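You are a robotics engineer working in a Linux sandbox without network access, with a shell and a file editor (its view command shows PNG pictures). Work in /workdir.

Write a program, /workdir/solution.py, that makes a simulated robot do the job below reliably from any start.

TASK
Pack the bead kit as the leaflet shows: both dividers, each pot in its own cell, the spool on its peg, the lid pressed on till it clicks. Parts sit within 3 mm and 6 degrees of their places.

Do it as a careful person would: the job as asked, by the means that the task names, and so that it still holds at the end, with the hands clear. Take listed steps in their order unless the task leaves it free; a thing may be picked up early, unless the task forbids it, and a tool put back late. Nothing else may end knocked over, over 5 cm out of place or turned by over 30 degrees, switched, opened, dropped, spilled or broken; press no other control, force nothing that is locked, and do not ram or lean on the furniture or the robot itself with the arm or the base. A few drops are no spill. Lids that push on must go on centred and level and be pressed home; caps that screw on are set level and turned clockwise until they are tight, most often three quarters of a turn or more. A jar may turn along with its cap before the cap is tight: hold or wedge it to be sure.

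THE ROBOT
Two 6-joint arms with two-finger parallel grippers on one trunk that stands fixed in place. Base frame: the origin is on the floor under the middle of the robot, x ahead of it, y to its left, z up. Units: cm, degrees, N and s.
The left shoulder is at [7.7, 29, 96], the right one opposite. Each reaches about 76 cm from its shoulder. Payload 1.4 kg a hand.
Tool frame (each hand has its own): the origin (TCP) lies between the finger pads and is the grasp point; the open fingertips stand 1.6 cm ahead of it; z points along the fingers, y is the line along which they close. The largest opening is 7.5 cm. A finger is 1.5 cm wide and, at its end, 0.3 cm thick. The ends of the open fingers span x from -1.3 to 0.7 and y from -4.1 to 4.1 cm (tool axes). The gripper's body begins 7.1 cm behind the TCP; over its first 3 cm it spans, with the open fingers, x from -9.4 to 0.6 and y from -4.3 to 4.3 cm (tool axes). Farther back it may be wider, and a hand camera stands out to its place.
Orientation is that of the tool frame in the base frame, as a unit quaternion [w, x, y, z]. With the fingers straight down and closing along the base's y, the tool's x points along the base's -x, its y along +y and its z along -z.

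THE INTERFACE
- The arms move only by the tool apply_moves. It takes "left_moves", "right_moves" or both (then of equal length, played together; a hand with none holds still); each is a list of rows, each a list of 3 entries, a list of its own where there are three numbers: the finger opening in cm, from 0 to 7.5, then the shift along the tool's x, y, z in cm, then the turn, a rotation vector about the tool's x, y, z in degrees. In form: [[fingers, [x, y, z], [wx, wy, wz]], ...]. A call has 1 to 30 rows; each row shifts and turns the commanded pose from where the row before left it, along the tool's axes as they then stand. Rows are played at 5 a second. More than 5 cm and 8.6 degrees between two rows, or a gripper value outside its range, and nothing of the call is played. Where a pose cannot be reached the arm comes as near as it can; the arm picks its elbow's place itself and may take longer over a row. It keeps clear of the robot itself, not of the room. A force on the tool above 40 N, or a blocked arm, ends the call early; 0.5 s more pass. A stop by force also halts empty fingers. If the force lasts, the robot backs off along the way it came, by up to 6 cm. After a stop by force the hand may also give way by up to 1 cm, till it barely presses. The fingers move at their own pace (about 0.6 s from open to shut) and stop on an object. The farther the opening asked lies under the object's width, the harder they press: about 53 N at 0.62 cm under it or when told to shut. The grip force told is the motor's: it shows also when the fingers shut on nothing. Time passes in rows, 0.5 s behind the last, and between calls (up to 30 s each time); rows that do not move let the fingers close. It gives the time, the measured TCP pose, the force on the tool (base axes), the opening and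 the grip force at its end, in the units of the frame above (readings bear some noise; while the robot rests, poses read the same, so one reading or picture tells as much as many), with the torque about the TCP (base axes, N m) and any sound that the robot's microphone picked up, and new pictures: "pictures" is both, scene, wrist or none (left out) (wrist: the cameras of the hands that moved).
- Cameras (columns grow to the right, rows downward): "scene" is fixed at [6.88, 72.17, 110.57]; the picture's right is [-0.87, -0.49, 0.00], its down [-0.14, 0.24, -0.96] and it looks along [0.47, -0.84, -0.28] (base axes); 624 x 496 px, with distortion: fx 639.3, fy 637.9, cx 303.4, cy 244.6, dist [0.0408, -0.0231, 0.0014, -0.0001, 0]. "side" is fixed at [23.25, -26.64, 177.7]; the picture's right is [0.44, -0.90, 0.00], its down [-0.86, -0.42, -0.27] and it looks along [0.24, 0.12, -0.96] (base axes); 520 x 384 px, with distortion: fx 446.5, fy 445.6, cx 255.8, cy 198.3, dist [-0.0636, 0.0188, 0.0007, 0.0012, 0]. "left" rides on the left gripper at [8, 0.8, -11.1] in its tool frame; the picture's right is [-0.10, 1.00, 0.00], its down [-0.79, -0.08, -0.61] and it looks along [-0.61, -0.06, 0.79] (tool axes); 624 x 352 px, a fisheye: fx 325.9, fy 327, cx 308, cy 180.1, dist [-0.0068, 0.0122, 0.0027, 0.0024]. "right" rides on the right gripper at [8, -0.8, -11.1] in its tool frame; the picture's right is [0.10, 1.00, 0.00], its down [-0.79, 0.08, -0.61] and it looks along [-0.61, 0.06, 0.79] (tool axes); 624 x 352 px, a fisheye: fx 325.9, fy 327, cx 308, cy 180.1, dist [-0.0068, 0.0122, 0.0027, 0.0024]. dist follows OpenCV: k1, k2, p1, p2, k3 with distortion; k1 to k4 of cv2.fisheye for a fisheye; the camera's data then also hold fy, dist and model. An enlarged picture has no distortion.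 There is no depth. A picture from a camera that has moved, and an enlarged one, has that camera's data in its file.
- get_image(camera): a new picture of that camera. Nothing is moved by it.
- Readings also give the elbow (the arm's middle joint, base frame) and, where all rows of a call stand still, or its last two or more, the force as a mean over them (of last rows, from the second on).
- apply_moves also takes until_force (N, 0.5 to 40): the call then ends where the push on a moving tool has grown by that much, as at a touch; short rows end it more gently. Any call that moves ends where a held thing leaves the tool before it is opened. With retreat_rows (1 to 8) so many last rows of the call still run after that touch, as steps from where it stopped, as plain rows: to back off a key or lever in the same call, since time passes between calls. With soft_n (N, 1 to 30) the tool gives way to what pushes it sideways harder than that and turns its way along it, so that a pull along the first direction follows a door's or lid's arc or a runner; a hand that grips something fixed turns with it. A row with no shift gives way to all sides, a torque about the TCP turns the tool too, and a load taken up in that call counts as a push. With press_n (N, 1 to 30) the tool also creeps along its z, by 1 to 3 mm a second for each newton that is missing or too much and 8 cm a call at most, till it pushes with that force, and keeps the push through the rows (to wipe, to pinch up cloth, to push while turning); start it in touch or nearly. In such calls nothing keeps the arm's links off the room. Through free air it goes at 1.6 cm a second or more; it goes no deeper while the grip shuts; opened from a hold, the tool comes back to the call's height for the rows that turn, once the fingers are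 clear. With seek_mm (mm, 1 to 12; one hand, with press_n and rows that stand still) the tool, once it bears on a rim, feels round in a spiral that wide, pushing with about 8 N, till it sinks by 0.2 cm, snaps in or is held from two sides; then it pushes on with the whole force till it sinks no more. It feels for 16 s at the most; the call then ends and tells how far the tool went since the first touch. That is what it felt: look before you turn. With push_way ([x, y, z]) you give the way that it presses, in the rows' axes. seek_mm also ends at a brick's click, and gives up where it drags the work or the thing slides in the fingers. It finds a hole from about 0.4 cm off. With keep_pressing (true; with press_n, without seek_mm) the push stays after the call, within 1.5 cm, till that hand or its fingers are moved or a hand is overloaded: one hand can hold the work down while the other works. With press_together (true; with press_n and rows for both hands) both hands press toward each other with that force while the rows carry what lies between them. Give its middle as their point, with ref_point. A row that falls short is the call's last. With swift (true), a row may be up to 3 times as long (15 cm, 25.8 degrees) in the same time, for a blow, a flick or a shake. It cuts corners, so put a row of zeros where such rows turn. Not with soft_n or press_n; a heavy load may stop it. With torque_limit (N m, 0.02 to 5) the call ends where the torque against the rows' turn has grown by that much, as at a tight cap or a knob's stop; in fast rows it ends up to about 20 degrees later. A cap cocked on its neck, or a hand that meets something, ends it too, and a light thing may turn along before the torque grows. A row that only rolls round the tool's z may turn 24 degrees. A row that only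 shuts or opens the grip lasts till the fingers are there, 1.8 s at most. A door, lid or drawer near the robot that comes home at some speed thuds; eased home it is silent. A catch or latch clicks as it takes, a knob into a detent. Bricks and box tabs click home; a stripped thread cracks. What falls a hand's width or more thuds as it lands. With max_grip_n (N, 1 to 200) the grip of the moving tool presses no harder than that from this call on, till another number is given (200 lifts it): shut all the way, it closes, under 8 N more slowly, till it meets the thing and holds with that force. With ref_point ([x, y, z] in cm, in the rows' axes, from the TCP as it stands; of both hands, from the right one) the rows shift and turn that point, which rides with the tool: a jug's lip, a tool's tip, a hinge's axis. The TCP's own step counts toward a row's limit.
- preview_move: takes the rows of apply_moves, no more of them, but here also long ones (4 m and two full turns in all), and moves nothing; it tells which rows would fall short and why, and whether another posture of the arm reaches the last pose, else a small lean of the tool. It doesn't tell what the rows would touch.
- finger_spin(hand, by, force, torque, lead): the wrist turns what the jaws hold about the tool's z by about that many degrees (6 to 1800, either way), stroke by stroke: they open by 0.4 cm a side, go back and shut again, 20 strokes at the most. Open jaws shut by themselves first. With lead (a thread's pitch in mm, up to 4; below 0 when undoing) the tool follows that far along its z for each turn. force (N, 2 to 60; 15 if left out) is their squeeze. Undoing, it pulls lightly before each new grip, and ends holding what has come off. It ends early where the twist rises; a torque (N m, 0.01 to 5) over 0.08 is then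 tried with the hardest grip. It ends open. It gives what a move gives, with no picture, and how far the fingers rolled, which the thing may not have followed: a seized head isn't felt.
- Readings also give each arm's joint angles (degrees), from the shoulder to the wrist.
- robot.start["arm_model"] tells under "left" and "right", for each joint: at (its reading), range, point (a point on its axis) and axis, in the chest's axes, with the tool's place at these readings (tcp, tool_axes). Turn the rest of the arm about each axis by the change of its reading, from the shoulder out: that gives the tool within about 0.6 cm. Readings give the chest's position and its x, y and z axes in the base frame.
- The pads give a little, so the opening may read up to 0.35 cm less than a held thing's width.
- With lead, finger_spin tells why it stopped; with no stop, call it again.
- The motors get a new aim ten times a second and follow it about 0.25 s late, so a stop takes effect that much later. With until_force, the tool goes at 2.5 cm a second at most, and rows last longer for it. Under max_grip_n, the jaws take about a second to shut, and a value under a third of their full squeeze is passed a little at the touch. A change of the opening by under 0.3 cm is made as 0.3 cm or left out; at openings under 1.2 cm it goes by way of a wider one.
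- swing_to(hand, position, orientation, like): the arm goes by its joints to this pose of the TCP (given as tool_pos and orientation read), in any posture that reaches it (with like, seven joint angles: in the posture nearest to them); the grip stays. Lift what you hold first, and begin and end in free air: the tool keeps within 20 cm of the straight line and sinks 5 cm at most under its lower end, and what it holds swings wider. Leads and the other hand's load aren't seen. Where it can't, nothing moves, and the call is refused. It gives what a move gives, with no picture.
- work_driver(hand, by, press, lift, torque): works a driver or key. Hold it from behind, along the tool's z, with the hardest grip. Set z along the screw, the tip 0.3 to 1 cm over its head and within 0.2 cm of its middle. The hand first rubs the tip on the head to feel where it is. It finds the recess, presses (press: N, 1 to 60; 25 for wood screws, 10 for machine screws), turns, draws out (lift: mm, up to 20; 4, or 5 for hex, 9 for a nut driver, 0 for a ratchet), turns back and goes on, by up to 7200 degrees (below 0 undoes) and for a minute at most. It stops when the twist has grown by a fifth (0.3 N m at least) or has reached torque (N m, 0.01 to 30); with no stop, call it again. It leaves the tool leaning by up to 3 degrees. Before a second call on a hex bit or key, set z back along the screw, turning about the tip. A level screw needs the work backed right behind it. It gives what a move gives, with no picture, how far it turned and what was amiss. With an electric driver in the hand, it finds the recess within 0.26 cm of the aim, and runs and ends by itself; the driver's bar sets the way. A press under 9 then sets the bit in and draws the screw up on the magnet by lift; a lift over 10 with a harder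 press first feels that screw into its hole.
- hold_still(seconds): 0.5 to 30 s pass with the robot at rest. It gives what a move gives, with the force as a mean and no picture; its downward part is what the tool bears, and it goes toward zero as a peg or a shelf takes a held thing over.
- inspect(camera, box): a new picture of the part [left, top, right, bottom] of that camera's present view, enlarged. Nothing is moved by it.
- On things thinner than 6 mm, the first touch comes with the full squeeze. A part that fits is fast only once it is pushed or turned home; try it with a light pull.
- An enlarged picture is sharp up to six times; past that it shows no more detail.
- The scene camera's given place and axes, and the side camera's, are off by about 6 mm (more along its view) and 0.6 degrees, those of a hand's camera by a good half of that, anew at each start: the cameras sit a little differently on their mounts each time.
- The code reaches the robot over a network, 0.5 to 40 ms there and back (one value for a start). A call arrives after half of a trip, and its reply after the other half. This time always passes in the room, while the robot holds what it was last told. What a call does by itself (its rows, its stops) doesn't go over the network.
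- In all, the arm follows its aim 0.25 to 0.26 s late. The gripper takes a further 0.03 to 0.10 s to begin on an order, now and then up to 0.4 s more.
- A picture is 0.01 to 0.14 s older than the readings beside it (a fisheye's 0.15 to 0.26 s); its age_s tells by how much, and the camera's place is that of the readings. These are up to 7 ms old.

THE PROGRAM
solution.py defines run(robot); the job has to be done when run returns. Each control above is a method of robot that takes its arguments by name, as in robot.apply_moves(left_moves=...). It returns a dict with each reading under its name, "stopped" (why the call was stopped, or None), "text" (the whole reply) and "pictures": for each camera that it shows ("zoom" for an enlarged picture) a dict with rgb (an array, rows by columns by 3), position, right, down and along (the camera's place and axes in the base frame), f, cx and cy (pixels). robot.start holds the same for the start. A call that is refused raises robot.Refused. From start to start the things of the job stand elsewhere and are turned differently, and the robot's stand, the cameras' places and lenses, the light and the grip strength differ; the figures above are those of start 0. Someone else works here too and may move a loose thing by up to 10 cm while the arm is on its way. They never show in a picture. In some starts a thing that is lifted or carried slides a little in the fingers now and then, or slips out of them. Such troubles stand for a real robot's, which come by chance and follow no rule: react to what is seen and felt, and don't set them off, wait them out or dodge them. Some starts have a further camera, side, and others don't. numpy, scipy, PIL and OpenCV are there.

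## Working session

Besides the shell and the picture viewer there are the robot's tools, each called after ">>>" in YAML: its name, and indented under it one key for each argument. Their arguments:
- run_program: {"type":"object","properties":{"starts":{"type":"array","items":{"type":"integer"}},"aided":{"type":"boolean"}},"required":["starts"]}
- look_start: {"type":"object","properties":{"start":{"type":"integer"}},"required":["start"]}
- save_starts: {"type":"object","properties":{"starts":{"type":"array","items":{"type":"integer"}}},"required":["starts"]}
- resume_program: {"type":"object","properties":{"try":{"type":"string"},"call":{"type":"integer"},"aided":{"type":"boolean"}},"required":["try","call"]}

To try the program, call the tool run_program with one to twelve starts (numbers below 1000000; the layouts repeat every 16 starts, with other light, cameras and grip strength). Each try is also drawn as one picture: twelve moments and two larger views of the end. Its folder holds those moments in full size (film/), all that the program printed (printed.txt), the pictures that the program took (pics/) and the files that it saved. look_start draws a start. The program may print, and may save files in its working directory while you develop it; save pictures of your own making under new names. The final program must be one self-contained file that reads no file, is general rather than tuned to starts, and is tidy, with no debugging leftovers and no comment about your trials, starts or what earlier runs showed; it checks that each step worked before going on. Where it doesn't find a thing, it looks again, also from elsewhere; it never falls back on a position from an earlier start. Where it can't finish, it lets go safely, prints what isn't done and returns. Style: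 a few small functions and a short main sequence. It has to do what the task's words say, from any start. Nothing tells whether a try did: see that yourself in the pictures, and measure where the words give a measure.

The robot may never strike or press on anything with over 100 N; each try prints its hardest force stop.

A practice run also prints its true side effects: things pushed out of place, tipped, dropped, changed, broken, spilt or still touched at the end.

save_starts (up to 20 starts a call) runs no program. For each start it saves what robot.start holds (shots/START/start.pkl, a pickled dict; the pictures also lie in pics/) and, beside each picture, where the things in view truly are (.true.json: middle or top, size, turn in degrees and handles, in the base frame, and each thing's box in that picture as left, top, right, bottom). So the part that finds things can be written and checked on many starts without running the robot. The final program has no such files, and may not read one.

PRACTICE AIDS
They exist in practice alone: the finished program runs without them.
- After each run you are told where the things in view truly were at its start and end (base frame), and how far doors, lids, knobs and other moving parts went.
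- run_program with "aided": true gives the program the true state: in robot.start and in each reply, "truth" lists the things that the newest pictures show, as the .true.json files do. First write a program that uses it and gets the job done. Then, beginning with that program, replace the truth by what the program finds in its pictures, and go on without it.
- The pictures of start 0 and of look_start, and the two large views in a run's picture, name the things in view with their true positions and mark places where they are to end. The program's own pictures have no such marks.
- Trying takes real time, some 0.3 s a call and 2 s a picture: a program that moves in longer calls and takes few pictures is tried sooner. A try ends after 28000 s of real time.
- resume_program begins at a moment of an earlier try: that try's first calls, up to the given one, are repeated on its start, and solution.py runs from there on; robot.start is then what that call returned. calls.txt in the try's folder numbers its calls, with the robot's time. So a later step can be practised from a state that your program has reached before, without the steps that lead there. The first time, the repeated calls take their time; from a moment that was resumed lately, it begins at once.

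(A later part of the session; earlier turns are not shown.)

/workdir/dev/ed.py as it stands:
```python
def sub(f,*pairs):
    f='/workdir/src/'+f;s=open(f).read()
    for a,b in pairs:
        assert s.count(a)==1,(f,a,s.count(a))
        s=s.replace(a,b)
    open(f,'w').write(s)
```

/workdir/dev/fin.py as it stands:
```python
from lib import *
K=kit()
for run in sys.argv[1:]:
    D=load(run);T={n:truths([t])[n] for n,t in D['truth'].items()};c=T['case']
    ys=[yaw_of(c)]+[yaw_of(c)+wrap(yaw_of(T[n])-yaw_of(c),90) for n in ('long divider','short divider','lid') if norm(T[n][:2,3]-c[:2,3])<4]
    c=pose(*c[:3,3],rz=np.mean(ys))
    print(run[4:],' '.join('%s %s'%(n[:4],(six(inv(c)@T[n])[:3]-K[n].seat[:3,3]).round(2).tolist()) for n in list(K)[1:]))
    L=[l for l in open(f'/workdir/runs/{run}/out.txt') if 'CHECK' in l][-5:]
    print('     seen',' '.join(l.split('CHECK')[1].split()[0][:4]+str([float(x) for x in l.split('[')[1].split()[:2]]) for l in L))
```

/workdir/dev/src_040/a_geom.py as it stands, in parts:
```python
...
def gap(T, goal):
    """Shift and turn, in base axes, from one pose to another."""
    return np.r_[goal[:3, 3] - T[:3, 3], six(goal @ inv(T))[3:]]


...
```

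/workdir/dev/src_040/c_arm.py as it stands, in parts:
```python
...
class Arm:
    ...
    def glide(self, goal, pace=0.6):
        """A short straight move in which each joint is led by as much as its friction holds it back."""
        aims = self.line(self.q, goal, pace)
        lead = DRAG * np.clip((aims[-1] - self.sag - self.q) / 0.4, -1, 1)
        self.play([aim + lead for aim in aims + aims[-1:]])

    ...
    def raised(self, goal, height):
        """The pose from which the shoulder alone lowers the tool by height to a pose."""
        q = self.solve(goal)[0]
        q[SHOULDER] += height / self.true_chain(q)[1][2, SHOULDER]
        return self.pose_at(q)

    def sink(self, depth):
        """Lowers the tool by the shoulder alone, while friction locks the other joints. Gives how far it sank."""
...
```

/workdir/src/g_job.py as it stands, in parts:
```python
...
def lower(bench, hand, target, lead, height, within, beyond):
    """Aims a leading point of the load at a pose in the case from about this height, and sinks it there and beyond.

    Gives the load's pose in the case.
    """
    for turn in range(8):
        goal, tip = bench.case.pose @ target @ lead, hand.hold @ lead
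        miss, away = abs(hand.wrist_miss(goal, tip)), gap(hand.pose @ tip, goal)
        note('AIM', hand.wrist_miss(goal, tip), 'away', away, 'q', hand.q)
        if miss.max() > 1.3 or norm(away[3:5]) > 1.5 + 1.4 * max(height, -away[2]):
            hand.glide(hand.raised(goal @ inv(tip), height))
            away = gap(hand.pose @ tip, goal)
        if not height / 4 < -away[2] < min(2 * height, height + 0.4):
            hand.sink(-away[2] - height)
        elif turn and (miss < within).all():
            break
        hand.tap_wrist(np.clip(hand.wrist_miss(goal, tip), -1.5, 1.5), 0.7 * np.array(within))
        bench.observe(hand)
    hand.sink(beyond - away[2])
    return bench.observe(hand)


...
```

```bash
cd /workdir && cat dev/lg.sh; cat /tmp/st.py; ls runs | tail -30; W=170 dev/lg.sh 042_start1114 | grep -n -E "plan|TROUBLE|SEEN|AIM|stop" | sed -n 1,10p
```

```text
#!/bin/sh
# lg.sh run [grep -v pattern]
grep -v -E "^ +(File|~|\^)|^    |^Traceback|^$" /workdir/runs/$1/out.txt | sed -E 's/ +/ /g; s/\[ /[/g' | cut -c1-${W:-170}
import re,glob,sys,numpy as np
for f in sorted(sum((glob.glob(f'/workdir/runs/{p}_*/out.txt') for p in sys.argv[1:]),[])):
    L=open(f).read().split('\n');cur=None;out=[]
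    for l in L:
        if ' plan ' in l and 'None' not in l: side=l.split("('")[1][0];pitch=l.split("'pitch', ")[1].split(')')[0]
        if 'SNAP set_in' in l and cur is None: cur=[0,0,None,np.zeros(3)]
        if cur and 'SEEN' in l: cur[0]+=1;cur[2]=l.split('SEEN')[1].split()[0][:2]
        if cur and re.search(r'v\d+ case '+('left' if side=='l' else 'right'),l) and cur[0]>1:
            v=[float(x) for x in l.split('[')[1].split(']')[0].split()];cur[3]+=[v[0],v[1],v[5]]
        if cur and ('CHECK' in l or '!!' in l): out.append(f'{cur[2]}/{side}{pitch}:{cur[0]}'+(f'({np.hypot(*cur[3][:2]):.1f})' if np.hypot(*cur[3][:2])>0.6 else ''));cur=None
    print(f.split('/')[-2][4:],' '.join(out))
040_start3006
040_start3007
040_start3008
040_start3009
040_start3010
040_start3011
041_start3012
041_start3013
041_start3014
041_start3015
041_start3016
041_start3017
041_start3018
041_start3019
041_start3020
041_start3021
041_start3022
041_start3023
042_start1019
042_start1114
042_start3012
042_start3019
042_start4000
042_start4001
042_start4002
042_start4003
042_start4004
042_start4005
042_start4006
042_start4007
33: 163 c75 v31 plan orange pot 0.02 ('right', array([41.50, -29.50, 0.00]), 'pitch', 0)
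37: 201 c94 v32 plan case 5.95 ('left', array([41.72, -1.51, 137.83]), 'pitch', 30)
58: 305 c145 v49 plan long divider 0.99 ('left', array([39.80, 0.71, -42.08]), 'pitch', 0)
64: 334 c160 v52 SEEN long divider [0.24 -0.01 4.12 -0.02 -2.34 -0.09] change [-0.04 -0.02 0.24 0.00 0.51 -0.02] support 0.78
65: 338 c161 v52 AIM [-1.32 -0.00 0.04] away [0.12 -0.12 -1.04 -0.19 -0.08 0.04] q [42.28 51.02 68.68 53.77 89.50 1.00]
68: 341 c166 v54 SEEN long divider [0.54 -0.04 3.83 -0.11 -3.44 -0.06] change [-0.00 0.00 0.01 -0.00 0.02 -0.01] support 0.81
69: 341 c166 v54 AIM [-0.17 0.12 0.05] away [-0.24 0.26 -0.83 0.70 0.63 0.06] q [42.20 51.03 68.88 52.40 89.29 1.00]
72: 344 c169 v56 SEEN long divider [0.00 -0.03 1.86 -0.07 -0.93 -0.12] change [0.00 0.00 0.03 -0.00 -0.29 0.04] support 0.72
78: 346 c172 v58 SEEN long divider [-0.03 -0.03 1.36 -0.11 0.10 -0.14] change [0.00 -0.00 -0.01 -0.00 0.05 -0.02] support 0.71
82: 348 c175 v60 SEEN long divider [-0.01 -0.03 0.01 -0.10 0.13 -0.10] change [-0.03 0.00 0.01 0.00 0.09 -0.03] support 0.83
```

```bash
cd /workdir && python3 /tmp/st.py 042; W=170 dev/lg.sh 042_start1114 | grep -E "plan|TROUBLE|SEEN|AIM|stop|!!" | sed -n 22,110p | cut -c1-165
```

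```text
start1019 pi/l10:6 ye/r0:6 bl/l0:9 or/r0:6 sp/r20:4
start1114 pi/r10:5 ye/r20:8 pi/l0:5 ye/l0:52 pi/l10:7 ye/l10:5 bl/r0:5 or/r20:16 ye/l20:7 sp/r0:5
start3012 pi/r0:6 ye/l20:10 bl/l20:23 pi/r0:6 ye/r0:6 or/r20:5 sp/r20:5
start3019 pi/l0:7 ye/r0:7 bl/l0:12 or/r0:5 sp/r20:4
start4000 pi/r20:6 ye/l10:12 bl/r0:7 or/r20:7 sp/r0:5
start4001 pi/r0:5 ye/r10:9 bl/r20:6 or/r10:7 sp/l10:5
start4002 pi/r10:6 ye/r20:5 bl/r10:5 or/r20:6 sp/r0:4
start4003 pi/r0:5 ye/r20:7 bl/r10:6 or/r20:5 sp/r0:5
start4004 pi/r0:5 ye/l20:8 bl/l20:39 pi/r0:5 ye/r0:6 bl/r0:6 or/r20:5 sp/r20:5
start4005 pi/r10:7 ye/r20:9 bl/r20:6 or/l20:5 sp/r0:4
start4006 pi/l10:12 ye/r20:7 bl/r20:5 or/l20:5 None/r0:0 sp/r0:5
start4007 pi/l0:6 ye/r0:7 bl/r0:5 or/r0:6 sp/r20:4
 510 c271 v79 plan pink pot 2.35 ('right', array([38.90, 3.18, 53.86]), 'pitch', 10)
 537 c285 v82 SEEN pink pot [-0.63 0.53 4.92 0.06 1.03 0.45] change [-0.42 0.02 0.01 0.14 0.36 -0.00] support 0.81
 541 c286 v82 AIM [-1.77 -0.13 0.04] away [-0.17 -0.09 -2.61 -0.11 0.29 -0.02] q [45.82 46.98 68.02 51.42 87.89 -5.34]
 543 c289 v84 SEEN pink pot [0.29 -0.09 3.31 -0.16 -0.47 -0.10] change [-0.06 0.00 0.04 0.15 0.41 -0.00] support 0.76
 543 c289 v84 AIM [-0.11 -0.16 -0.08] away [-0.25 -0.18 -0.81 -0.28 0.41 0.11] q [45.79 47.59 71.31 46.82 87.84 -5.31]
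 545 c292 v86 SEEN pink pot [-0.29 0.01 1.81 0.09 1.24 -0.11] change [-0.02 -0.01 0.03 0.03 0.13 -0.00] support 0.79
 545 c292 v86 AIM [-2.20 -0.13 -0.08] away [0.18 0.24 -1.73 0.94 -0.81 0.11] q [45.80 49.27 71.91 46.13 87.83 -5.32]
 547 c295 v88 SEEN pink pot [0.35 -0.08 0.67 -0.14 -0.70 0.05] change [-0.01 0.01 0.00 0.05 0.08 -0.00] support 0.85
 547 c295 v88 AIM [0.13 -0.08 0.06] away [-0.28 -0.23 -0.59 -0.48 0.53 -0.05] q [45.80 49.29 74.49 41.49 87.80 -5.48]
 549 c298 v90 SEEN pink pot [0.13 -0.05 0.07 -0.08 -0.21 0.04] change [-0.03 -0.00 0.01 0.01 0.26 -0.00] support 0.83
 563 c306 v92 plan yellow pot 3.57 ('right', array([42.33, 7.00, 53.35]), 'pitch', 20)
 591 c319 v95 SEEN yellow pot [-0.39 0.05 5.26 0.50 0.35 0.07] change [-0.11 0.06 0.44 0.35 0.30 -0.00] support 0.46
 595 c320 v95 AIM [-2.41 -0.18 -0.15] away [0.18 0.26 -2.14 0.42 -0.37 0.21] q [46.15 48.57 68.48 40.27 86.89 -4.72]
 596 c323 v97 SEEN yellow pot [0.34 0.08 3.40 0.13 -0.68 0.17] change [0.01 -0.01 -0.03 0.18 0.19 -0.00] support 0.62
 596 c323 v97 AIM [-0.05 0.34 0.05] away [-0.14 -0.32 -0.90 -0.62 0.30 -0.17] q [46.20 49.31 70.32 36.21 86.77 -4.85]
 599 c326 v99 SEEN yellow pot [-0.20 0.12 1.71 0.38 0.97 0.17] change [0.00 -0.02 -0.00 0.02 0.05 -0.00] support 0.58
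 599 c326 v99 AIM [-2.01 0.27 0.09] away [0.22 0.09 -1.63 0.55 -0.88 -0.18] q [46.22 51.10 70.73 35.63 86.78 -4.86]
 601 c329 v101 SEEN yellow pot [0.54 -0.06 1.22 -0.02 -0.82 0.04] change [-0.00 0.04 0.00 0.26 0.10 -0.00] support 0.67
 601 c329 v101 AIM [0.08 0.03 0.03] away [-0.37 -0.39 -1.14 -0.65 0.50 -0.04] q [46.30 51.18 72.09 32.28 87.28 -4.81]
 606 c335 v103 SEEN yellow pot [0.12 -0.00 0.33 0.19 -0.27 0.06] change [-0.01 0.01 0.00 0.10 0.12 -0.00] support 0.66
 606 c335 v103 AIM [0.01 0.05 0.05] away [-0.07 -0.09 -0.25 -0.33 0.01 -0.06] q [46.24 51.54 73.46 31.02 87.20 -4.80]
 609 c338 v105 SEEN yellow pot [0.14 0.00 0.30 0.27 -0.19 0.07] change [-0.01 0.01 0.00 0.08 0.14 -0.00] support 0.74
 609 c338 v105 AIM [0.10 0.07 0.05] away [-0.08 -0.12 -0.22 -0.31 -0.11 -0.07] q [46.27 51.62 73.49 30.96 87.20 -4.81]
 609 c340 v107 SEEN yellow pot [0.13 0.01 0.30 0.39 -0.08 0.06] change [-0.01 0.01 -0.00 0.13 0.12 -0.00] support 0.67
 609 c340 v107 AIM [0.06 0.09 0.03] away [-0.07 -0.11 -0.22 -0.30 -0.27 -0.06] q [46.27 51.62 73.49 30.96 87.20 -4.81]
 612 c343 v109 SEEN yellow pot [0.01 0.02 0.08 0.49 0.35 0.05] change [-0.01 -0.01 0.00 0.06 0.10 -0.00] support 0.64
 626 c351 v111 plan pink pot 3.04 ('left', array([39.34, 2.94, -66.69]), 'pitch', 0)
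 651 c364 v114 SEEN pink pot [-0.01 -0.31 4.91 -0.17 0.08 -91.83] change [-0.25 -0.02 0.09 -0.13 0.28 -0.00] support 0.68
 655 c365 v114 AIM [-2.03 -0.15 -0.02] away [-0.10 0.01 -2.48 -0.02 0.18 -0.02] q [39.90 46.90 68.85 60.07 89.61 5.92]
 657 c368 v116 SEEN pink pot [-0.02 -0.39 3.28 -0.65 -0.56 -90.09] change [-0.01 -0.00 0.03 -0.05 0.12 -0.00] support 0.79
 657 c368 v116 AIM [0.00 -0.02 0.09] away [-0.31 0.24 -0.78 0.49 0.60 0.09] q [39.92 47.73 71.39 55.87 89.45 5.87]
 659 c371 v118 SEEN pink pot [-0.01 0.34 1.52 1.31 1.40 -89.93] change [-0.00 -0.02 0.01 -0.16 0.05 0.00] support 0.85
 659 c371 v118 AIM [-2.05 0.07 -0.05] away [0.27 -0.18 -1.44 -0.94 -1.44 -0.05] q [39.91 50.16 71.48 55.82 89.43 5.87]
 661 c374 v120 SEEN pink pot [-0.03 -0.28 0.72 -0.86 -0.46 -89.92] change [-0.01 -0.00 0.01 -0.13 0.01 -0.00] support 0.86
 661 c374 v120 AIM [-0.15 -0.01 -0.09] away [-0.21 0.18 -0.64 0.69 0.54 -0.09] q [39.95 48.96 75.07 50.69 89.61 5.93]
 663 c377 v122 SEEN pink pot [-0.01 0.06 0.04 -0.17 0.33 -89.92] change [-0.01 -0.00 0.00 -0.13 0.05 0.00] support 0.85
 677 c385 v124 plan yellow pot 3.49 ('left', array([41.65, 7.56, -4.84]), 'pitch', 0)
 704 c399 v127 SEEN yellow pot [-0.07 0.25 5.04 0.30 0.39 -59.92] change [-0.33 -0.01 0.12 0.01 0.59 0.00] support 0.85
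 707 c400 v127 AIM [-2.25 0.10 0.02] away [0.05 0.02 -2.44 -0.05 -0.06 0.02] q [30.58 44.46 73.36 57.91 89.63 26.43]
 709 c403 v129 SEEN yellow pot [-0.02 -0.45 3.35 -0.72 -0.33 -60.08] change [-0.03 -0.01 0.02 -0.08 0.34 0.00] support 0.90
 709 c403 v129 AIM [0.04 0.17 0.07] away [-0.36 0.27 -0.85 0.49 0.58 0.08] q [30.53 45.46 75.45 53.78 89.60 26.41]
 711 c406 v131 SEEN yellow pot [-0.11 0.28 1.70 0.99 0.98 -60.07] change [-0.01 -0.01 0.03 -0.10 0.05 0.00] support 0.94
 711 c406 v131 AIM [-2.17 0.22 0.08] away [0.28 -0.07 -1.62 -0.46 -1.25 0.08] q [30.54 47.60 76.02 53.12 89.59 26.40]
 713 c409 v133 SEEN yellow pot [-0.07 -0.24 0.51 -0.50 -0.09 -60.04] change [-0.01 -0.00 0.01 -0.01 0.08 -0.00] support 0.87
 713 c409 v133 AIM [-0.02 0.25 0.03] away [-0.16 0.19 -0.43 0.40 0.29 0.04] q [30.52 47.51 78.48 48.80 89.68 26.41]
 716 c412 v135 SEEN yellow pot [-0.02 -0.17 0.04 -0.14 -0.16 -60.05] change [0.00 0.01 -0.00 0.15 -0.02 0.00] support 0.88
 716 c412 v135 AIM [0.36 0.09 0.05] away [-0.13 0.11 0.04 0.05 0.19 0.05] q [30.54 48.07 78.90 48.23 89.72 26.40]
 721 c418 v137 SEEN yellow pot [-0.02 -0.08 0.69 -0.47 -0.31 -59.67] change [-0.01 -0.00 0.00 -0.03 0.13 0.00] support 0.88
 721 c418 v137 AIM [-0.51 0.00 -0.34] away [-0.06 0.06 -0.61 0.28 0.46 -0.34] q [30.52 46.98 79.07 48.53 89.78 26.40]
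 728 c425 v139 SEEN yellow pot [-0.07 0.10 0.69 -0.85 -0.57 -58.10] change [-0.00 -0.01 -0.00 -0.02 0.09 -0.00] support 0.86
 728 c425 v139 AIM [-0.97 -0.24 -1.90] away [0.12 -0.00 -0.61 0.52 0.82 -1.90] q [30.51 46.99 78.98 48.11 89.79 26.41]
 729 c428 v141 SEEN yellow pot [0.12 -0.25 0.81 -0.62 -0.36 -59.94] change [-0.00 0.00 -0.00 -0.05 0.06 0.00] support 0.92
 729 c428 v141 AIM [-0.28 -0.25 -0.06] away [-0.28 0.06 -0.72 0.40 0.55 -0.06] q [30.61 48.34 76.38 49.68 89.79 24.41]
 733 c433 v143 SEEN yellow pot [0.03 -0.16 0.86 -1.08 -0.38 -58.80] change [-0.00 0.00 -0.00 0.05 0.06 -0.00] support 0.91
 733 c433 v143 AIM [-0.59 -0.29 -1.20] away [-0.15 0.07 -0.78 0.82 0.72 -1.21] q [30.58 48.31 76.21 49.41 89.49 24.39]
 736 c437 v145 SEEN yellow pot [-0.01 -0.17 0.85 -1.65 -0.53 -57.88] change [-0.00 0.01 0.01 0.04 0.03 0.00] support 0.90
 736 c437 v145 AIM [-0.62 -0.35 -2.11] away [-0.13 0.11 -0.77 1.28 1.04 -2.12] q [30.54 48.31 76.16 48.80 89.22 24.38]
 740 c442 v147 SEEN yellow pot [0.18 -0.16 0.78 -0.90 -0.28 -59.14] change [0.00 -0.00 -0.02 0.01 0.03 -0.00] support 0.92
 740 c442 v147 AIM [-0.43 -0.60 -0.85] away [-0.24 -0.04 -0.70 0.71 0.55 -0.87] q [30.71 49.80 73.59 50.60 89.40 22.52]
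 744 c447 v149 SEEN yellow pot [-0.08 -0.05 0.76 -1.77 -0.06 -57.78] change [-0.01 -0.01 0.01 -0.02 0.02 -0.00] support 0.92
 744 c447 v149 AIM [-0.75 -0.26 -2.21] away [0.01 0.09 -0.68 1.58 0.60 -2.22] q [30.68 49.78 73.53 50.12 88.76 22.51]
 749 c453 v151 SEEN yellow pot [0.11 -0.24 0.91 -1.10 -0.80 -58.81] change [0.02 0.01 -0.02 -0.03 -0.03 0.00] support 0.94
 751 c456 v153 SEEN yellow pot [0.05 -0.01 0.33 -0.67 -0.54 -58.82] change [0.04 -0.02 -0.08 0.01 -0.21 0.00] support 0.77
 751 c456 v153 AIM [-0.29 -0.38 -1.18] away [-0.04 -0.03 -0.25 0.44 0.69 -1.19] q [31.16 51.72 70.96 51.63 89.67 20.99]
 755 c461 v155 SEEN yellow pot [0.01 -0.05 0.37 -0.96 -0.35 -58.80] change [-0.03 0.02 0.09 -0.12 -0.00 -0.00] support 0.89
 755 c461 v155 AIM [-0.26 -0.25 -1.20] away [-0.05 0.03 -0.29 0.76 0.60 -1.20] q [31.02 51.78 70.91 51.39 89.39 20.94]
 758 c465 v157 SEEN yellow pot [-0.08 -0.17 0.31 -1.56 -0.44 -58.42] change [0.02 -0.00 -0.01 -0.07 -0.06 -0.00] support 0.87
 758 c465 v157 AIM [-0.03 -0.05 -1.59] away [-0.08 0.17 -0.23 1.29 0.85 -1.59] q [31.04 51.80 70.84 51.09 89.20 20.96]
 762 c470 v159 SEEN yellow pot [0.19 -0.18 0.91 -0.82 -0.42 -59.62] change [-0.01 -0.01 0.01 0.04 0.02 0.00] support 0.93
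 762 c470 v159 AIM [-0.45 -0.48 -0.37] away [-0.27 -0.02 -0.83 0.63 0.62 -0.38] q [31.21 52.62 68.07 53.54 89.59 19.44]
 766 c475 v161 SEEN yellow pot [0.05 -0.23 0.93 -1.43 -0.48 -58.79] change [-0.03 -0.01 0.02 0.05 0.03 0.00] support 0.91
 766 c475 v161 AIM [-0.46 -0.27 -1.21] away [-0.21 0.12 -0.85 1.18 0.83 -1.21] q [31.18 52.60 68.05 53.20 89.21 19.44]
 769 c479 v163 SEEN yellow pot [0.02 -0.24 0.98 -1.95 -0.52 -57.97] change [0.03 0.02 -0.03 0.02 -0.00 0.00] support 0.96
 769 c479 v163 AIM [-0.54 -0.35 -2.03] away [-0.19 0.15 -0.90 1.66 0.98 -2.03] q [31.09 52.58 67.93 52.87 88.79 19.42]
 785 c494 v165 SEEN yellow pot [-0.03 -0.11 0.76 -1.43 -0.29 -58.93] change [-0.01 -0.02 0.00 -0.09 0.04 0.00] support 0.93
 785 c494 v165 AIM [-0.54 -0.10 -1.08] away [-0.06 0.09 -0.68 1.24 0.61 -1.08] q [31.29 53.85 66.03 53.99 89.02 17.90]
 786 c497 v167 SEEN yellow pot [-0.00 -0.25 0.75 -1.84 -0.60 -58.63] change [0.00 -0.00 -0.00 -0.03 0.01 0.00] support 0.90
 786 c497 v167 AIM [-0.26 -0.13 -1.37] away [-0.18 0.18 -0.67 1.55 1.00 -1.37] q [31.27 53.83 66.01 53.47 89.00 17.91]
 789 c501 v169 SEEN yellow pot [0.21 -0.10 0.84 -0.86 -0.58 -58.99] change [0.00 0.01 -0.01 0.01 -0.01 0.00] support 0.91
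 791 c504 v171 SEEN yellow pot [0.09 0.31 0.24 -0.07 0.28 -59.02] change [-0.00 -0.00 0.02 -0.04 -0.03 0.00] support 0.93
 791 c504 v171 AIM [-0.72 -0.65 -0.96] away [0.15 -0.28 -0.16 0.13 -0.25 -0.98] q [31.56 56.21 63.04 55.78 89.59 16.91]
 793 c507 v173 SEEN yellow pot [-0.08 -0.26 0.22 -1.43 0.24 -59.01] change [0.01 0.01 -0.01 -0.02 0.02 0.00] support 0.87
 793 c507 v173 AIM [0.24 0.16 -1.00] away [-0.12 0.24 -0.14 1.38 0.10 -1.00] q [31.55 56.19 62.99 55.08 88.77 16.90]
 798 c512 v175 SEEN yellow pot [-0.11 -0.10 0.77 -1.65 -0.04 -58.44] change [-0.00 -0.03 -0.02 -0.01 -0.01 -0.00] support 0.93
 798 c512 v175 AIM [-0.60 -0.01 -1.57] away [0.01 0.14 -0.69 1.53 0.39 -1.56] q [31.45 55.32 63.05 55.43 88.74 16.87]
 800 c516 v177 SEEN yellow pot [0.20 -0.30 1.02 -0.96 -1.02 -59.50] change [0.03 0.02 -0.04 0.10 -0.14 -0.00] support 0.95
 800 c516 v177 AIM [-0.30 -0.40 -0.50] away [-0.35 0.08 -0.94 0.68 1.15 -0.50] q [31.91 56.12 60.99 56.68 89.76 15.66]
 814 c529 v179 SEEN yellow pot [-0.10 0.01 0.99 -1.50 -0.78 -58.11] change [-0.03 -0.01 0.05 -0.00 0.05 -0.00] support 0.92
 814 c529 v179 AIM [-1.02 -0.18 -1.89] away [0.08 0.06 -0.91 1.26 1.01 -1.90] q [31.80 56.07 61.14 56.28 89.20 15.70]
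```

```bash
cd /workdir && cat > /tmp/e9.py <<'EOF'
import sys
sys.path.insert(0,'dev')
from ed import sub
sub('g_job.py',
("""        if miss.max() > 1.3 or norm(away[3:5]) > 1.5 + 1.4 * max(height, -away[2]):
            hand.glide(hand.raised(goal @ inv(tip), height))
""","""        far_off = miss.max() > 1.3 or norm(away[3:5]) > 1.5 + 1.4 * max(height, -away[2])
        if far_off:
            hand.glide(hand.raised(goal @ inv(tip), height))
"""),
("        elif turn and (miss < within).all():\n","        elif turn and not far_off and (miss < within).all():\n"),
("    hand.sink(beyond - away[2])\n","    hand.sink(beyond - gap(hand.pose @ tip, goal)[2])\n"))
EOF
python3 /tmp/e9.py && ./build.sh && sed -n 12,36p src/g_job.py && awk 'length>120 && !/note\(/' src/*.py
```

```text
def lower(bench, hand, target, lead, height, within, beyond):
    """Aims a leading point of the load at a pose in the case from about this height, and sinks it there and beyond.

    Gives the load's pose in the case.
    """
    for turn in range(8):
        goal, tip = bench.case.pose @ target @ lead, hand.hold @ lead
        miss, away = abs(hand.wrist_miss(goal, tip)), gap(hand.pose @ tip, goal)
        note('AIM', hand.wrist_miss(goal, tip), 'away', away, 'q', hand.q)
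        far_off = miss.max() > 1.3 or norm(away[3:5]) > 1.5 + 1.4 * max(height, -away[2])
        if far_off:
            hand.glide(hand.raised(goal @ inv(tip), height))
            away = gap(hand.pose @ tip, goal)
        if not height / 4 < -away[2] < min(2 * height, height + 0.4):
            hand.sink(-away[2] - height)
        elif turn and not far_off and (miss < within).all():
            break
        hand.tap_wrist(np.clip(hand.wrist_miss(goal, tip), -1.5, 1.5), 0.7 * np.array(within))
        bench.observe(hand)
    hand.sink(beyond - gap(hand.pose @ tip, goal)[2])
    return bench.observe(hand)


def ends(thing, seat, T):
```

>>> run_program:
  starts: [1114,3012,4004,4000,4001,4006,3008,3019,4008,4009,4010,4011]
  aided: true

```text
start 1114: the program ran to its end; ended at 936 s after 542 calls; force stops 0; side effects: none; picture: runs/043_start1114/film.png
truly, at the start (base frame, cm): purple bead case middle [62.8, 6.5, 75.5], turned 73.0 degrees; long divider middle [41.7, 23.5, 75.8], turned -90.0 degrees; short divider middle [46.7, 23.5, 75.8], turned -90.0 degrees; pink bead pot middle [52.4, -16.8, 76.1], turned -94.0 degrees; yellow bead pot middle [35.7, -19.1, 76.1], turned -1.0 degrees; blue bead pot middle [47.4, -24.3, 76.1], turned -17.0 degrees; orange bead pot middle [38.2, -2.1, 76.1], turned 6.0 degrees; elastic cord spool middle [50.7, 3.9, 76.0], turned 21.0 degrees; clear case lid middle [61.8, 30.8, 76.7], turned 5.0 degrees; gift box middle [45.2, 55.5, 76.0], turned -90.0 degrees
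truly, at the end (base frame, cm): purple bead case middle [40.6, 1.5, 75.5], turned 54.0 degrees; long divider middle [42.4, 3.9, 75.6], turned -126.0 degrees; short divider middle [42.5, 3.9, 75.6], turned -36.0 degrees; pink bead pot middle [39.1, 3.2, 76.5], turned -56.0 degrees; yellow bead pot middle [42.2, 7.3, 76.5], turned 7.0 degrees; blue bead pot middle [42.6, 0.5, 76.5], turned 66.0 degrees; orange bead pot middle [45.7, 4.6, 76.5], turned -30.0 degrees; elastic cord spool middle [37.6, -2.7, 76.4], turned 15.0 degrees; clear case lid middle [40.6, 1.5, 79.0], turned 54.0 degrees; gift box middle [45.2, 55.5, 76.0], turned -90.0 degrees
The kit is packed and closed.

start 3012: the program ran to its end; ended at 796 s after 457 calls; force stops 0; side effects: none; picture: runs/043_start3012/film.png
truly, at the start (base frame, cm): purple bead case middle [37.9, 5.5, 75.5], turned 140.0 degrees; long divider middle [36.7, 33.5, 75.8], turned -90.0 degrees; short divider middle [41.7, 33.5, 75.8], turned -90.0 degrees; pink bead pot middle [49.0, -24.5, 76.1], turned 25.0 degrees; yellow bead pot middle [56.0, 14.2, 76.1], turned -85.0 degrees; blue bead pot middle [52.1, 6.8, 76.1], turned -29.0 degrees; orange bead pot middle [56.8, -12.6, 76.1], turned 47.0 degrees; elastic cord spool middle [53.4, -4.8, 76.0], turned 8.0 degrees; clear case lid middle [52.2, 32.5, 76.7], turned 91.0 degrees
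truly, at the end (base frame, cm): purple bead case middle [37.0, 0.3, 75.5], turned -136.0 degrees; long divider middle [34.8, -1.8, 75.6], turned -136.0 degrees; short divider middle [34.8, -1.8, 75.6], turned 133.0 degrees; pink bead pot middle [38.2, -1.6, 76.5], turned 54.0 degrees; yellow bead pot middle [34.5, -5.3, 76.5], turned -117.0 degrees; blue bead pot middle [35.2, 1.6, 76.5], turned -46.0 degrees; orange bead pot middle [31.5, -2.0, 76.5], turned 135.0 degrees; elastic cord spool middle [40.7, 3.9, 76.4], turned 21.0 degrees; clear case lid middle [37.0, 0.3, 79.0], turned 44.0 degrees
The kit is packed and closed.

start 4004: the program ran to its end; ended at 868 s after 504 calls; force stops 0; side effects: none; picture: runs/043_start4004/film.png
truly, at the start (base frame, cm): purple bead case middle [37.9, 5.5, 75.5], turned 140.0 degrees; long divider middle [36.7, 33.5, 75.8], turned -90.0 degrees; short divider middle [41.7, 33.5, 75.8], turned -90.0 degrees; pink bead pot middle [49.0, -24.4, 76.1], turned 25.0 degrees; yellow bead pot middle [56.0, 14.3, 76.1], turned -85.0 degrees; blue bead pot middle [52.1, 6.8, 76.1], turned -29.0 degrees; orange bead pot middle [56.8, -12.6, 76.1], turned 47.0 degrees; elastic cord spool middle [53.4, -4.7, 76.0], turned 8.0 degrees; clear case lid middle [52.2, 32.5, 76.7], turned 91.0 degrees; gift box middle [40.2, 65.5, 76.0], turned -90.0 degrees
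truly, at the end (base frame, cm): purple bead case middle [36.8, 0.8, 75.5], turned -136.0 degrees; long divider middle [34.6, -1.3, 75.6], turned -136.0 degrees; short divider middle [34.6, -1.2, 75.6], turned 134.0 degrees; pink bead pot middle [38.0, -1.0, 76.5], turned 54.0 degrees; yellow bead pot middle [34.3, -4.7, 76.5], turned -116.0 degrees; blue bead pot middle [34.9, 2.1, 76.5], turned -45.0 degrees; orange bead pot middle [31.3, -1.4, 76.5], turned 121.0 degrees; elastic cord spool middle [40.5, 4.5, 76.4], turned 22.0 degrees; clear case lid middle [36.8, 0.8, 79.0], turned 44.0 degrees
The kit is packed and closed.

start 4000: the program ran to its end; ended at 971 s after 580 calls; force stops 0; side effects: none; picture: runs/043_start4000/film.png
truly, at the start (base frame, cm): purple bead case middle [41.4, -5.7, 75.5], turned -75.0 degrees; long divider middle [41.7, 18.5, 75.8], turned -90.0 degrees; short divider middle [46.7, 18.5, 75.8], turned -90.0 degrees; pink bead pot middle [60.4, -25.6, 76.1], turned -76.0 degrees; yellow bead pot middle [68.0, -34.4, 76.1], turned 159.0 degrees; blue bead pot middle [52.1, -0.5, 76.1], turned 0.0 degrees; orange bead pot middle [47.6, -31.4, 76.1], turned -56.0 degrees; elastic cord spool middle [52.2, -20.7, 76.0], turned -84.0 degrees; clear case lid middle [61.3, 28.1, 76.7], turned 179.0 degrees; gift box middle [45.2, 50.5, 76.0], turned -90.0 degrees
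truly, at the end (base frame, cm): purple bead case middle [40.3, -2.2, 75.5], turned 53.0 degrees; long divider middle [42.1, 0.2, 75.6], turned -127.0 degrees; short divider middle [42.2, 0.2, 75.6], turned -37.0 degrees; pink bead pot middle [38.7, -0.4, 76.5], turned -26.0 degrees; yellow bead pot middle [41.9, 3.7, 76.5], turned 153.0 degrees; blue bead pot middle [42.4, -3.1, 76.5], turned -25.0 degrees; orange bead pot middle [45.3, 0.9, 76.5], turned -65.0 degrees; elastic cord spool middle [37.2, -6.2, 76.4], turned -122.0 degrees; clear case lid middle [40.3, -2.2, 79.0], turned 53.0 degrees; gift box middle [45.2, 50.5, 76.0], turned -90.0 degrees
The kit is packed and closed.

start 4001: the program ran to its end; ended at 905 s after 526 calls; force stops 0; side effects: none; picture: runs/043_start4001/film.png
truly, at the start (base frame, cm): purple bead case middle [36.9, -11.7, 75.5], turned 76.0 degrees; long divider middle [36.7, 23.5, 75.8], turned -90.0 degrees; short divider middle [41.7, 23.5, 75.8], turned -90.0 degrees; pink bead pot middle [57.1, 0.9, 76.1], turned -141.0 degrees; yellow bead pot middle [37.4, -33.6, 76.1], turned -118.0 degrees; blue bead pot middle [57.9, -31.2, 76.1], turned -150.0 degrees; orange bead pot middle [47.7, -11.1, 76.1], turned -103.0 degrees; elastic cord spool middle [43.1, 7.8, 76.0], turned -77.0 degrees; clear case lid middle [54.5, 25.7, 76.7], turned 72.0 degrees; gift box middle [40.2, 55.5, 76.0], turned -90.0 degrees
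truly, at the end (base frame, cm): purple bead case middle [36.3, -4.3, 75.5], turned 46.0 degrees; long divider middle [38.4, -2.1, 75.6], turned -134.0 degrees; short divider middle [38.3, -2.1, 75.6], turned -44.0 degrees; pink bead pot middle [34.9, -2.6, 76.5], turned -128.0 degrees; yellow bead pot middle [38.5, 1.2, 76.5], turned -75.0 degrees; blue bead pot middle [38.2, -5.5, 76.5], turned -163.0 degrees; orange bead pot middle [41.8, -1.9, 76.5], turned -41.0 degrees; elastic cord spool middle [32.7, -8.1, 76.4], turned 134.0 degrees; clear case lid middle [36.3, -4.3, 79.0], turned 46.0 degrees; gift box middle [40.2, 55.5, 76.0], turned -90.0 degrees
The kit is packed and closed.

start 4006: the program ran to its end; ended at 1065 s after 590 calls; force stops 0; side effects: none; picture: runs/043_start4006/film.png
truly, at the start (base frame, cm): purple bead case middle [53.2, 6.4, 75.5], turned 173.0 degrees; long divider middle [46.7, 28.5, 75.8], turned -90.0 degrees; short divider middle [51.7, 28.5, 75.8], turned -90.0 degrees; pink bead pot middle [71.5, 14.2, 76.1], turned -37.0 degrees; yellow bead pot middle [40.4, -11.7, 76.1], turned 43.0 degrees; blue bead pot middle [39.9, 2.8, 76.1], turned 112.0 degrees; orange bead pot middle [54.6, -17.4, 76.1], turned -3.0 degrees; elastic cord spool middle [49.9, -4.6, 76.0], turned -70.0 degrees; clear case lid middle [64.7, 36.5, 76.7], turned -118.0 degrees
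truly, at the end (base frame, cm): purple bead case middle [44.4, 2.0, 75.5], turned 59.0 degrees; long divider middle [46.0, 4.6, 75.6], turned 59.0 degrees; short divider middle [46.0, 4.6, 75.6], turned 149.0 degrees; pink bead pot middle [42.7, 3.3, 76.5], turned -100.0 degrees; yellow bead pot middle [45.5, 7.9, 76.5], turned 56.0 degrees; blue bead pot middle [46.5, 1.1, 76.5], turned 81.0 degrees; orange bead pot middle [49.2, 5.5, 76.5], turned 42.0 degrees; elastic cord spool middle [41.7, -2.4, 76.4], turned 14.0 degrees; clear case lid middle [44.4, 2.0, 79.0], turned -121.0 degrees
The kit is packed and closed.

start 3008: the program ran to its end; ended at 922 s after 516 calls; force stops 0; side effects: none; picture: runs/043_start3008/film.png
truly, at the start (base frame, cm): purple bead case middle [41.4, -5.7, 75.5], turned -75.0 degrees; long divider middle [41.7, 18.5, 75.8], turned -90.0 degrees; short divider middle [46.7, 18.5, 75.8], turned -90.0 degrees; pink bead pot middle [60.4, -25.6, 76.1], turned -76.0 degrees; yellow bead pot middle [68.0, -34.4, 76.1], turned 159.0 degrees; blue bead pot middle [52.1, -0.5, 76.1], turned 0.0 degrees; orange bead pot middle [47.6, -31.4, 76.1], turned -56.0 degrees; elastic cord spool middle [52.2, -20.7, 76.0], turned -84.0 degrees; clear case lid middle [61.3, 28.1, 76.7], turned 179.0 degrees; gift box middle [45.2, 50.5, 76.0], turned -90.0 degrees
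truly, at the end (base frame, cm): purple bead case middle [39.7, -2.5, 75.5], turned 51.0 degrees; long divider middle [41.6, -0.1, 75.6], turned -129.0 degrees; short divider middle [41.6, -0.1, 75.6], turned -39.0 degrees; pink bead pot middle [38.3, -0.7, 76.5], turned -28.0 degrees; yellow bead pot middle [41.5, 3.2, 76.5], turned 163.0 degrees; blue bead pot middle [41.7, -3.7, 76.5], turned 5.0 degrees; orange bead pot middle [44.9, 0.3, 76.5], turned -52.0 degrees; elastic cord spool middle [36.5, -6.5, 76.4], turned -125.0 degrees; clear case lid middle [39.7, -2.5, 79.0], turned 51.0 degrees; gift box middle [45.2, 50.5, 76.0], turned -90.0 degrees
The kit is packed and closed.

start 3019: the program ran to its end; ended at 914 s after 529 calls; force stops 0; side effects: none; picture: runs/043_start3019/film.png
truly, at the start (base frame, cm): purple bead case middle [38.9, -3.5, 75.5], turned -172.0 degrees; long divider middle [36.7, 28.5, 75.8], turned -90.0 degrees; short divider middle [41.7, 28.5, 75.8], turned -90.0 degrees; pink bead pot middle [35.7, 9.2, 76.1], turned -143.0 degrees; yellow bead pot middle [46.8, -18.9, 76.1], turned 164.0 degrees; blue bead pot middle [60.3, -6.0, 76.1], turned -97.0 degrees; orange bead pot middle [30.3, -28.2, 76.1], turned 92.0 degrees; elastic cord spool middle [59.2, -24.2, 76.0], turned 113.0 degrees; clear case lid middle [55.4, 18.7, 76.7], turned 68.0 degrees
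truly, at the end (base frame, cm): purple bead case middle [37.6, -0.9, 75.5], turned -138.0 degrees; long divider middle [35.4, -2.9, 75.6], turned 41.0 degrees; short divider middle [35.4, -2.9, 75.6], turned -48.0 degrees; pink bead pot middle [38.8, -2.9, 76.5], turned -86.0 degrees; yellow bead pot middle [35.0, -6.2, 76.5], turned -171.0 degrees; blue bead pot middle [35.8, 0.4, 76.5], turned -74.0 degrees; orange bead pot middle [32.0, -2.9, 76.5], turned -136.0 degrees; elastic cord spool middle [41.5, 2.5, 76.4], turned 155.0 degrees; clear case lid middle [37.6, -0.9, 79.0], turned 42.0 degrees; gift box middle [40.2, 60.5, 76.0], turned -90.0 degrees
The kit is packed and closed.

start 4008: the program ran to its end; ended at 950 s after 561 calls; force stops 0; side effects: none; picture: runs/043_start4008/film.png
truly, at the start (base frame, cm): purple bead case middle [40.8, 17.5, 75.5], turned 123.0 degrees; long divider middle [41.7, 33.5, 75.8], turned -90.0 degrees; short divider middle [46.7, 33.5, 75.8], turned -90.0 degrees; pink bead pot middle [39.3, -24.3, 76.1], turned 101.0 degrees; yellow bead pot middle [40.5, -14.7, 76.1], turned -149.0 degrees; blue bead pot middle [55.9, -2.8, 76.1], turned 134.0 degrees; orange bead pot middle [46.7, 2.5, 76.1], turned 36.0 degrees; elastic cord spool middle [59.7, -16.7, 76.0], turned -50.0 degrees; clear case lid middle [61.3, 13.5, 76.7], turned -111.0 degrees
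truly, at the end (base frame, cm): purple bead case middle [40.4, 2.2, 75.5], turned 56.0 degrees; long divider middle [42.1, 4.8, 75.6], turned 56.0 degrees; short divider middle [42.1, 4.7, 75.6], turned 146.0 degrees; pink bead pot middle [38.9, 3.8, 76.5], turned 96.0 degrees; yellow bead pot middle [41.7, 8.2, 76.5], turned -139.0 degrees; blue bead pot middle [42.5, 1.3, 76.5], turned 161.0 degrees; orange bead pot middle [45.4, 5.7, 76.5], turned 19.0 degrees; elastic cord spool middle [37.6, -2.0, 76.4], turned -25.0 degrees; clear case lid middle [40.4, 2.2, 79.0], turned -124.0 degrees
The kit is packed and closed.

start 4009: the program ran to its end; ended at 1044 s after 581 calls; force stops 0; side effects: none; picture: runs/043_start4009/film.png
truly, at the start (base frame, cm): purple bead case middle [45.4, 15.3, 75.5], turned -168.0 degrees; long divider middle [41.7, 33.5, 75.8], turned -90.0 degrees; short divider middle [46.7, 33.5, 75.8], turned -90.0 degrees; pink bead pot middle [56.8, -1.7, 76.1], turned -72.0 degrees; yellow bead pot middle [47.2, 4.0, 76.1], turned -64.0 degrees; blue bead pot middle [65.2, -8.7, 76.1], turned -141.0 degrees; orange bead pot middle [42.4, -4.6, 76.1], turned -83.0 degrees; elastic cord spool middle [60.3, 11.9, 76.0], turned 174.0 degrees; clear case lid middle [62.2, 28.6, 76.7], turned 93.0 degrees
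truly, at the end (base frame, cm): purple bead case middle [40.1, 1.9, 75.5], turned 56.0 degrees; long divider middle [41.8, 4.4, 75.6], turned 56.0 degrees; short divider middle [41.8, 4.4, 75.6], turned 146.0 degrees; pink bead pot middle [38.6, 3.6, 76.5], turned -45.0 degrees; yellow bead pot middle [41.5, 7.8, 76.5], turned -69.0 degrees; blue bead pot middle [42.3, 1.0, 76.5], turned -95.0 degrees; orange bead pot middle [45.1, 5.3, 76.5], turned -71.0 degrees; elastic cord spool middle [37.3, -2.4, 76.4], turned 142.0 degrees; clear case lid middle [40.1, 1.9, 79.0], turned 56.0 degrees
The kit is packed and closed.

start 4010: the program ran to its end; ended at 967 s after 546 calls; force stops 0; side effects: none; picture: runs/043_start4010/film.png
truly, at the start (base frame, cm): purple bead case middle [62.8, 6.5, 75.5], turned 73.0 degrees; long divider middle [41.7, 23.5, 75.8], turned -90.0 degrees; short divider middle [46.7, 23.5, 75.8], turned -90.0 degrees; pink bead pot middle [52.4, -16.8, 76.1], turned -94.0 degrees; yellow bead pot middle [35.7, -19.1, 76.1], turned -1.0 degrees; blue bead pot middle [47.4, -24.3, 76.1], turned -17.0 degrees; orange bead pot middle [38.2, -2.1, 76.1], turned 6.0 degrees; elastic cord spool middle [50.7, 3.9, 76.0], turned 21.0 degrees; clear case lid middle [61.9, 30.8, 76.7], turned 5.0 degrees; gift box middle [45.2, 55.5, 76.0], turned -90.0 degrees
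truly, at the end (base frame, cm): purple bead case middle [40.4, 1.0, 75.5], turned 55.0 degrees; long divider middle [42.1, 3.4, 75.6], turned -125.0 degrees; short divider middle [42.1, 3.4, 75.6], turned -35.0 degrees; pink bead pot middle [38.7, 2.6, 76.5], turned -9.0 degrees; yellow bead pot middle [41.9, 7.0, 76.5], turned 8.0 degrees; blue bead pot middle [42.4, 0.0, 76.5], turned -113.0 degrees; orange bead pot middle [45.5, 4.2, 76.5], turned -24.0 degrees; elastic cord spool middle [37.3, -3.2, 76.4], turned 24.0 degrees; clear case lid middle [40.4, 1.0, 79.0], turned -126.0 degrees; gift box middle [45.2, 55.5, 76.0], turned -90.0 degrees
g: stopped in row 5 (left hand): the held thing left the tool; the commanded pose is now the measured one
The kit is packed and closed.

start 4011: the program ran to its end; ended at 897 s after 507 calls; force stops 0; side effects: none; picture: runs/043_start4011/film.png
truly, at the start (base frame, cm): purple bead case middle [38.9, -3.5, 75.5], turned -171.0 degrees; long divider middle [36.7, 28.5, 75.8], turned -90.0 degrees; short divider middle [41.7, 28.5, 75.8], turned -90.0 degrees; pink bead pot middle [35.7, 9.3, 76.1], turned -143.0 degrees; yellow bead pot middle [46.8, -18.9, 76.1], turned 164.0 degrees; blue bead pot middle [60.3, -6.0, 76.1], turned -97.0 degrees; orange bead pot middle [30.4, -28.2, 76.1], turned 92.0 degrees; elastic cord spool middle [59.2, -24.2, 76.0], turned 114.0 degrees; clear case lid middle [55.4, 18.7, 76.7], turned 68.0 degrees
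truly, at the end (base frame, cm): purple bead case middle [37.8, -1.1, 75.5], turned -139.0 degrees; long divider middle [35.5, -3.1, 75.6], turned 41.0 degrees; short divider middle [35.5, -3.1, 75.6], turned -49.0 degrees; pink bead pot middle [38.9, -3.1, 76.5], turned -86.0 degrees; yellow bead pot middle [35.1, -6.5, 76.5], turned -170.0 degrees; blue bead pot middle [36.0, 0.4, 76.5], turned -73.0 degrees; orange bead pot middle [32.2, -3.2, 76.5], turned 178.0 degrees; elastic cord spool middle [41.7, 2.3, 76.4], turned 152.0 degrees; clear case lid middle [37.8, -1.1, 79.0], turned 41.0 degrees; gift box middle [40.2, 60.5, 76.0], turned -90.0 degrees
The kit is packed and closed.
```

```bash
cd /workdir && python3 /tmp/st.py 043; cd dev && python3 fin.py 043 | cut -c1-200; cd ..; grep -H -E "TROUBLE" runs/043_*/out.txt | cut -c1-200
```

```text
start1114 pi/r10:5 ye/r20:5 bl/r0:5 or/r20:5 sp/r0:6
start3008 pi/r20:6 ye/l0:5 bl/r0:5 or/r20:8 sp/r0:4
start3012 pi/r0:5 ye/l20:5 bl/l20:5 or/r20:5 sp/r20:6
start3019 pi/l0:11 ye/r0:8 bl/l0:7 or/r0:5 sp/r20:5
start4000 pi/r20:6 ye/l0:6 bl/r0:6 or/r20:17 sp/r0:4
start4001 pi/r0:5 ye/r10:6 ye/l0:5 bl/r20:5 or/r10:5 sp/l0:4
start4004 pi/r0:7 ye/l20:5 bl/l20:5 bl/l0:6 or/r20:5 sp/r20:4
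start4006 pi/l10:6 ye/r20:8 bl/r20:5 or/l20:9 sp/r0:4
start4008 pi/r10:8 ye/r20:7 bl/l10:9 or/r20:6 sp/r20:5
start4009 pi/l0:6 ye/r20:5 bl/l10:6 or/r20:6 sp/r0:5
start4010 pi/r0:5 ye/r20:5 bl/r0:5 or/r20:7 sp/r0:4
start4011 pi/l0:6 ye/r0:5 bl/l0:6 or/r0:5 sp/r20:4
runs/043_start4010/out.txt: 231 c107 v33 TROUBLE stopped in row 5 (left hand): the held thing left the tool; the commanded pose is now the measured oneTraceback (most recent call last):
  File "/workdir/dev/fin.py", line 4, in <module>
    D=load(run);T={n:truths([t])[n] for n,t in D['truth'].items()};c=T['case']
  File "/workdir/dev/lib.py", line 24, in load
    return pickle.load(open(glob.glob(f'/workdir/runs/*{run}/log.pkl')[-1],'rb'))
                            ~~~~~~~~~~~~~~~~~~~~~~~~~~~~~~~~~~~~~~~~~~^^^^
IndexError: list index out of range
```

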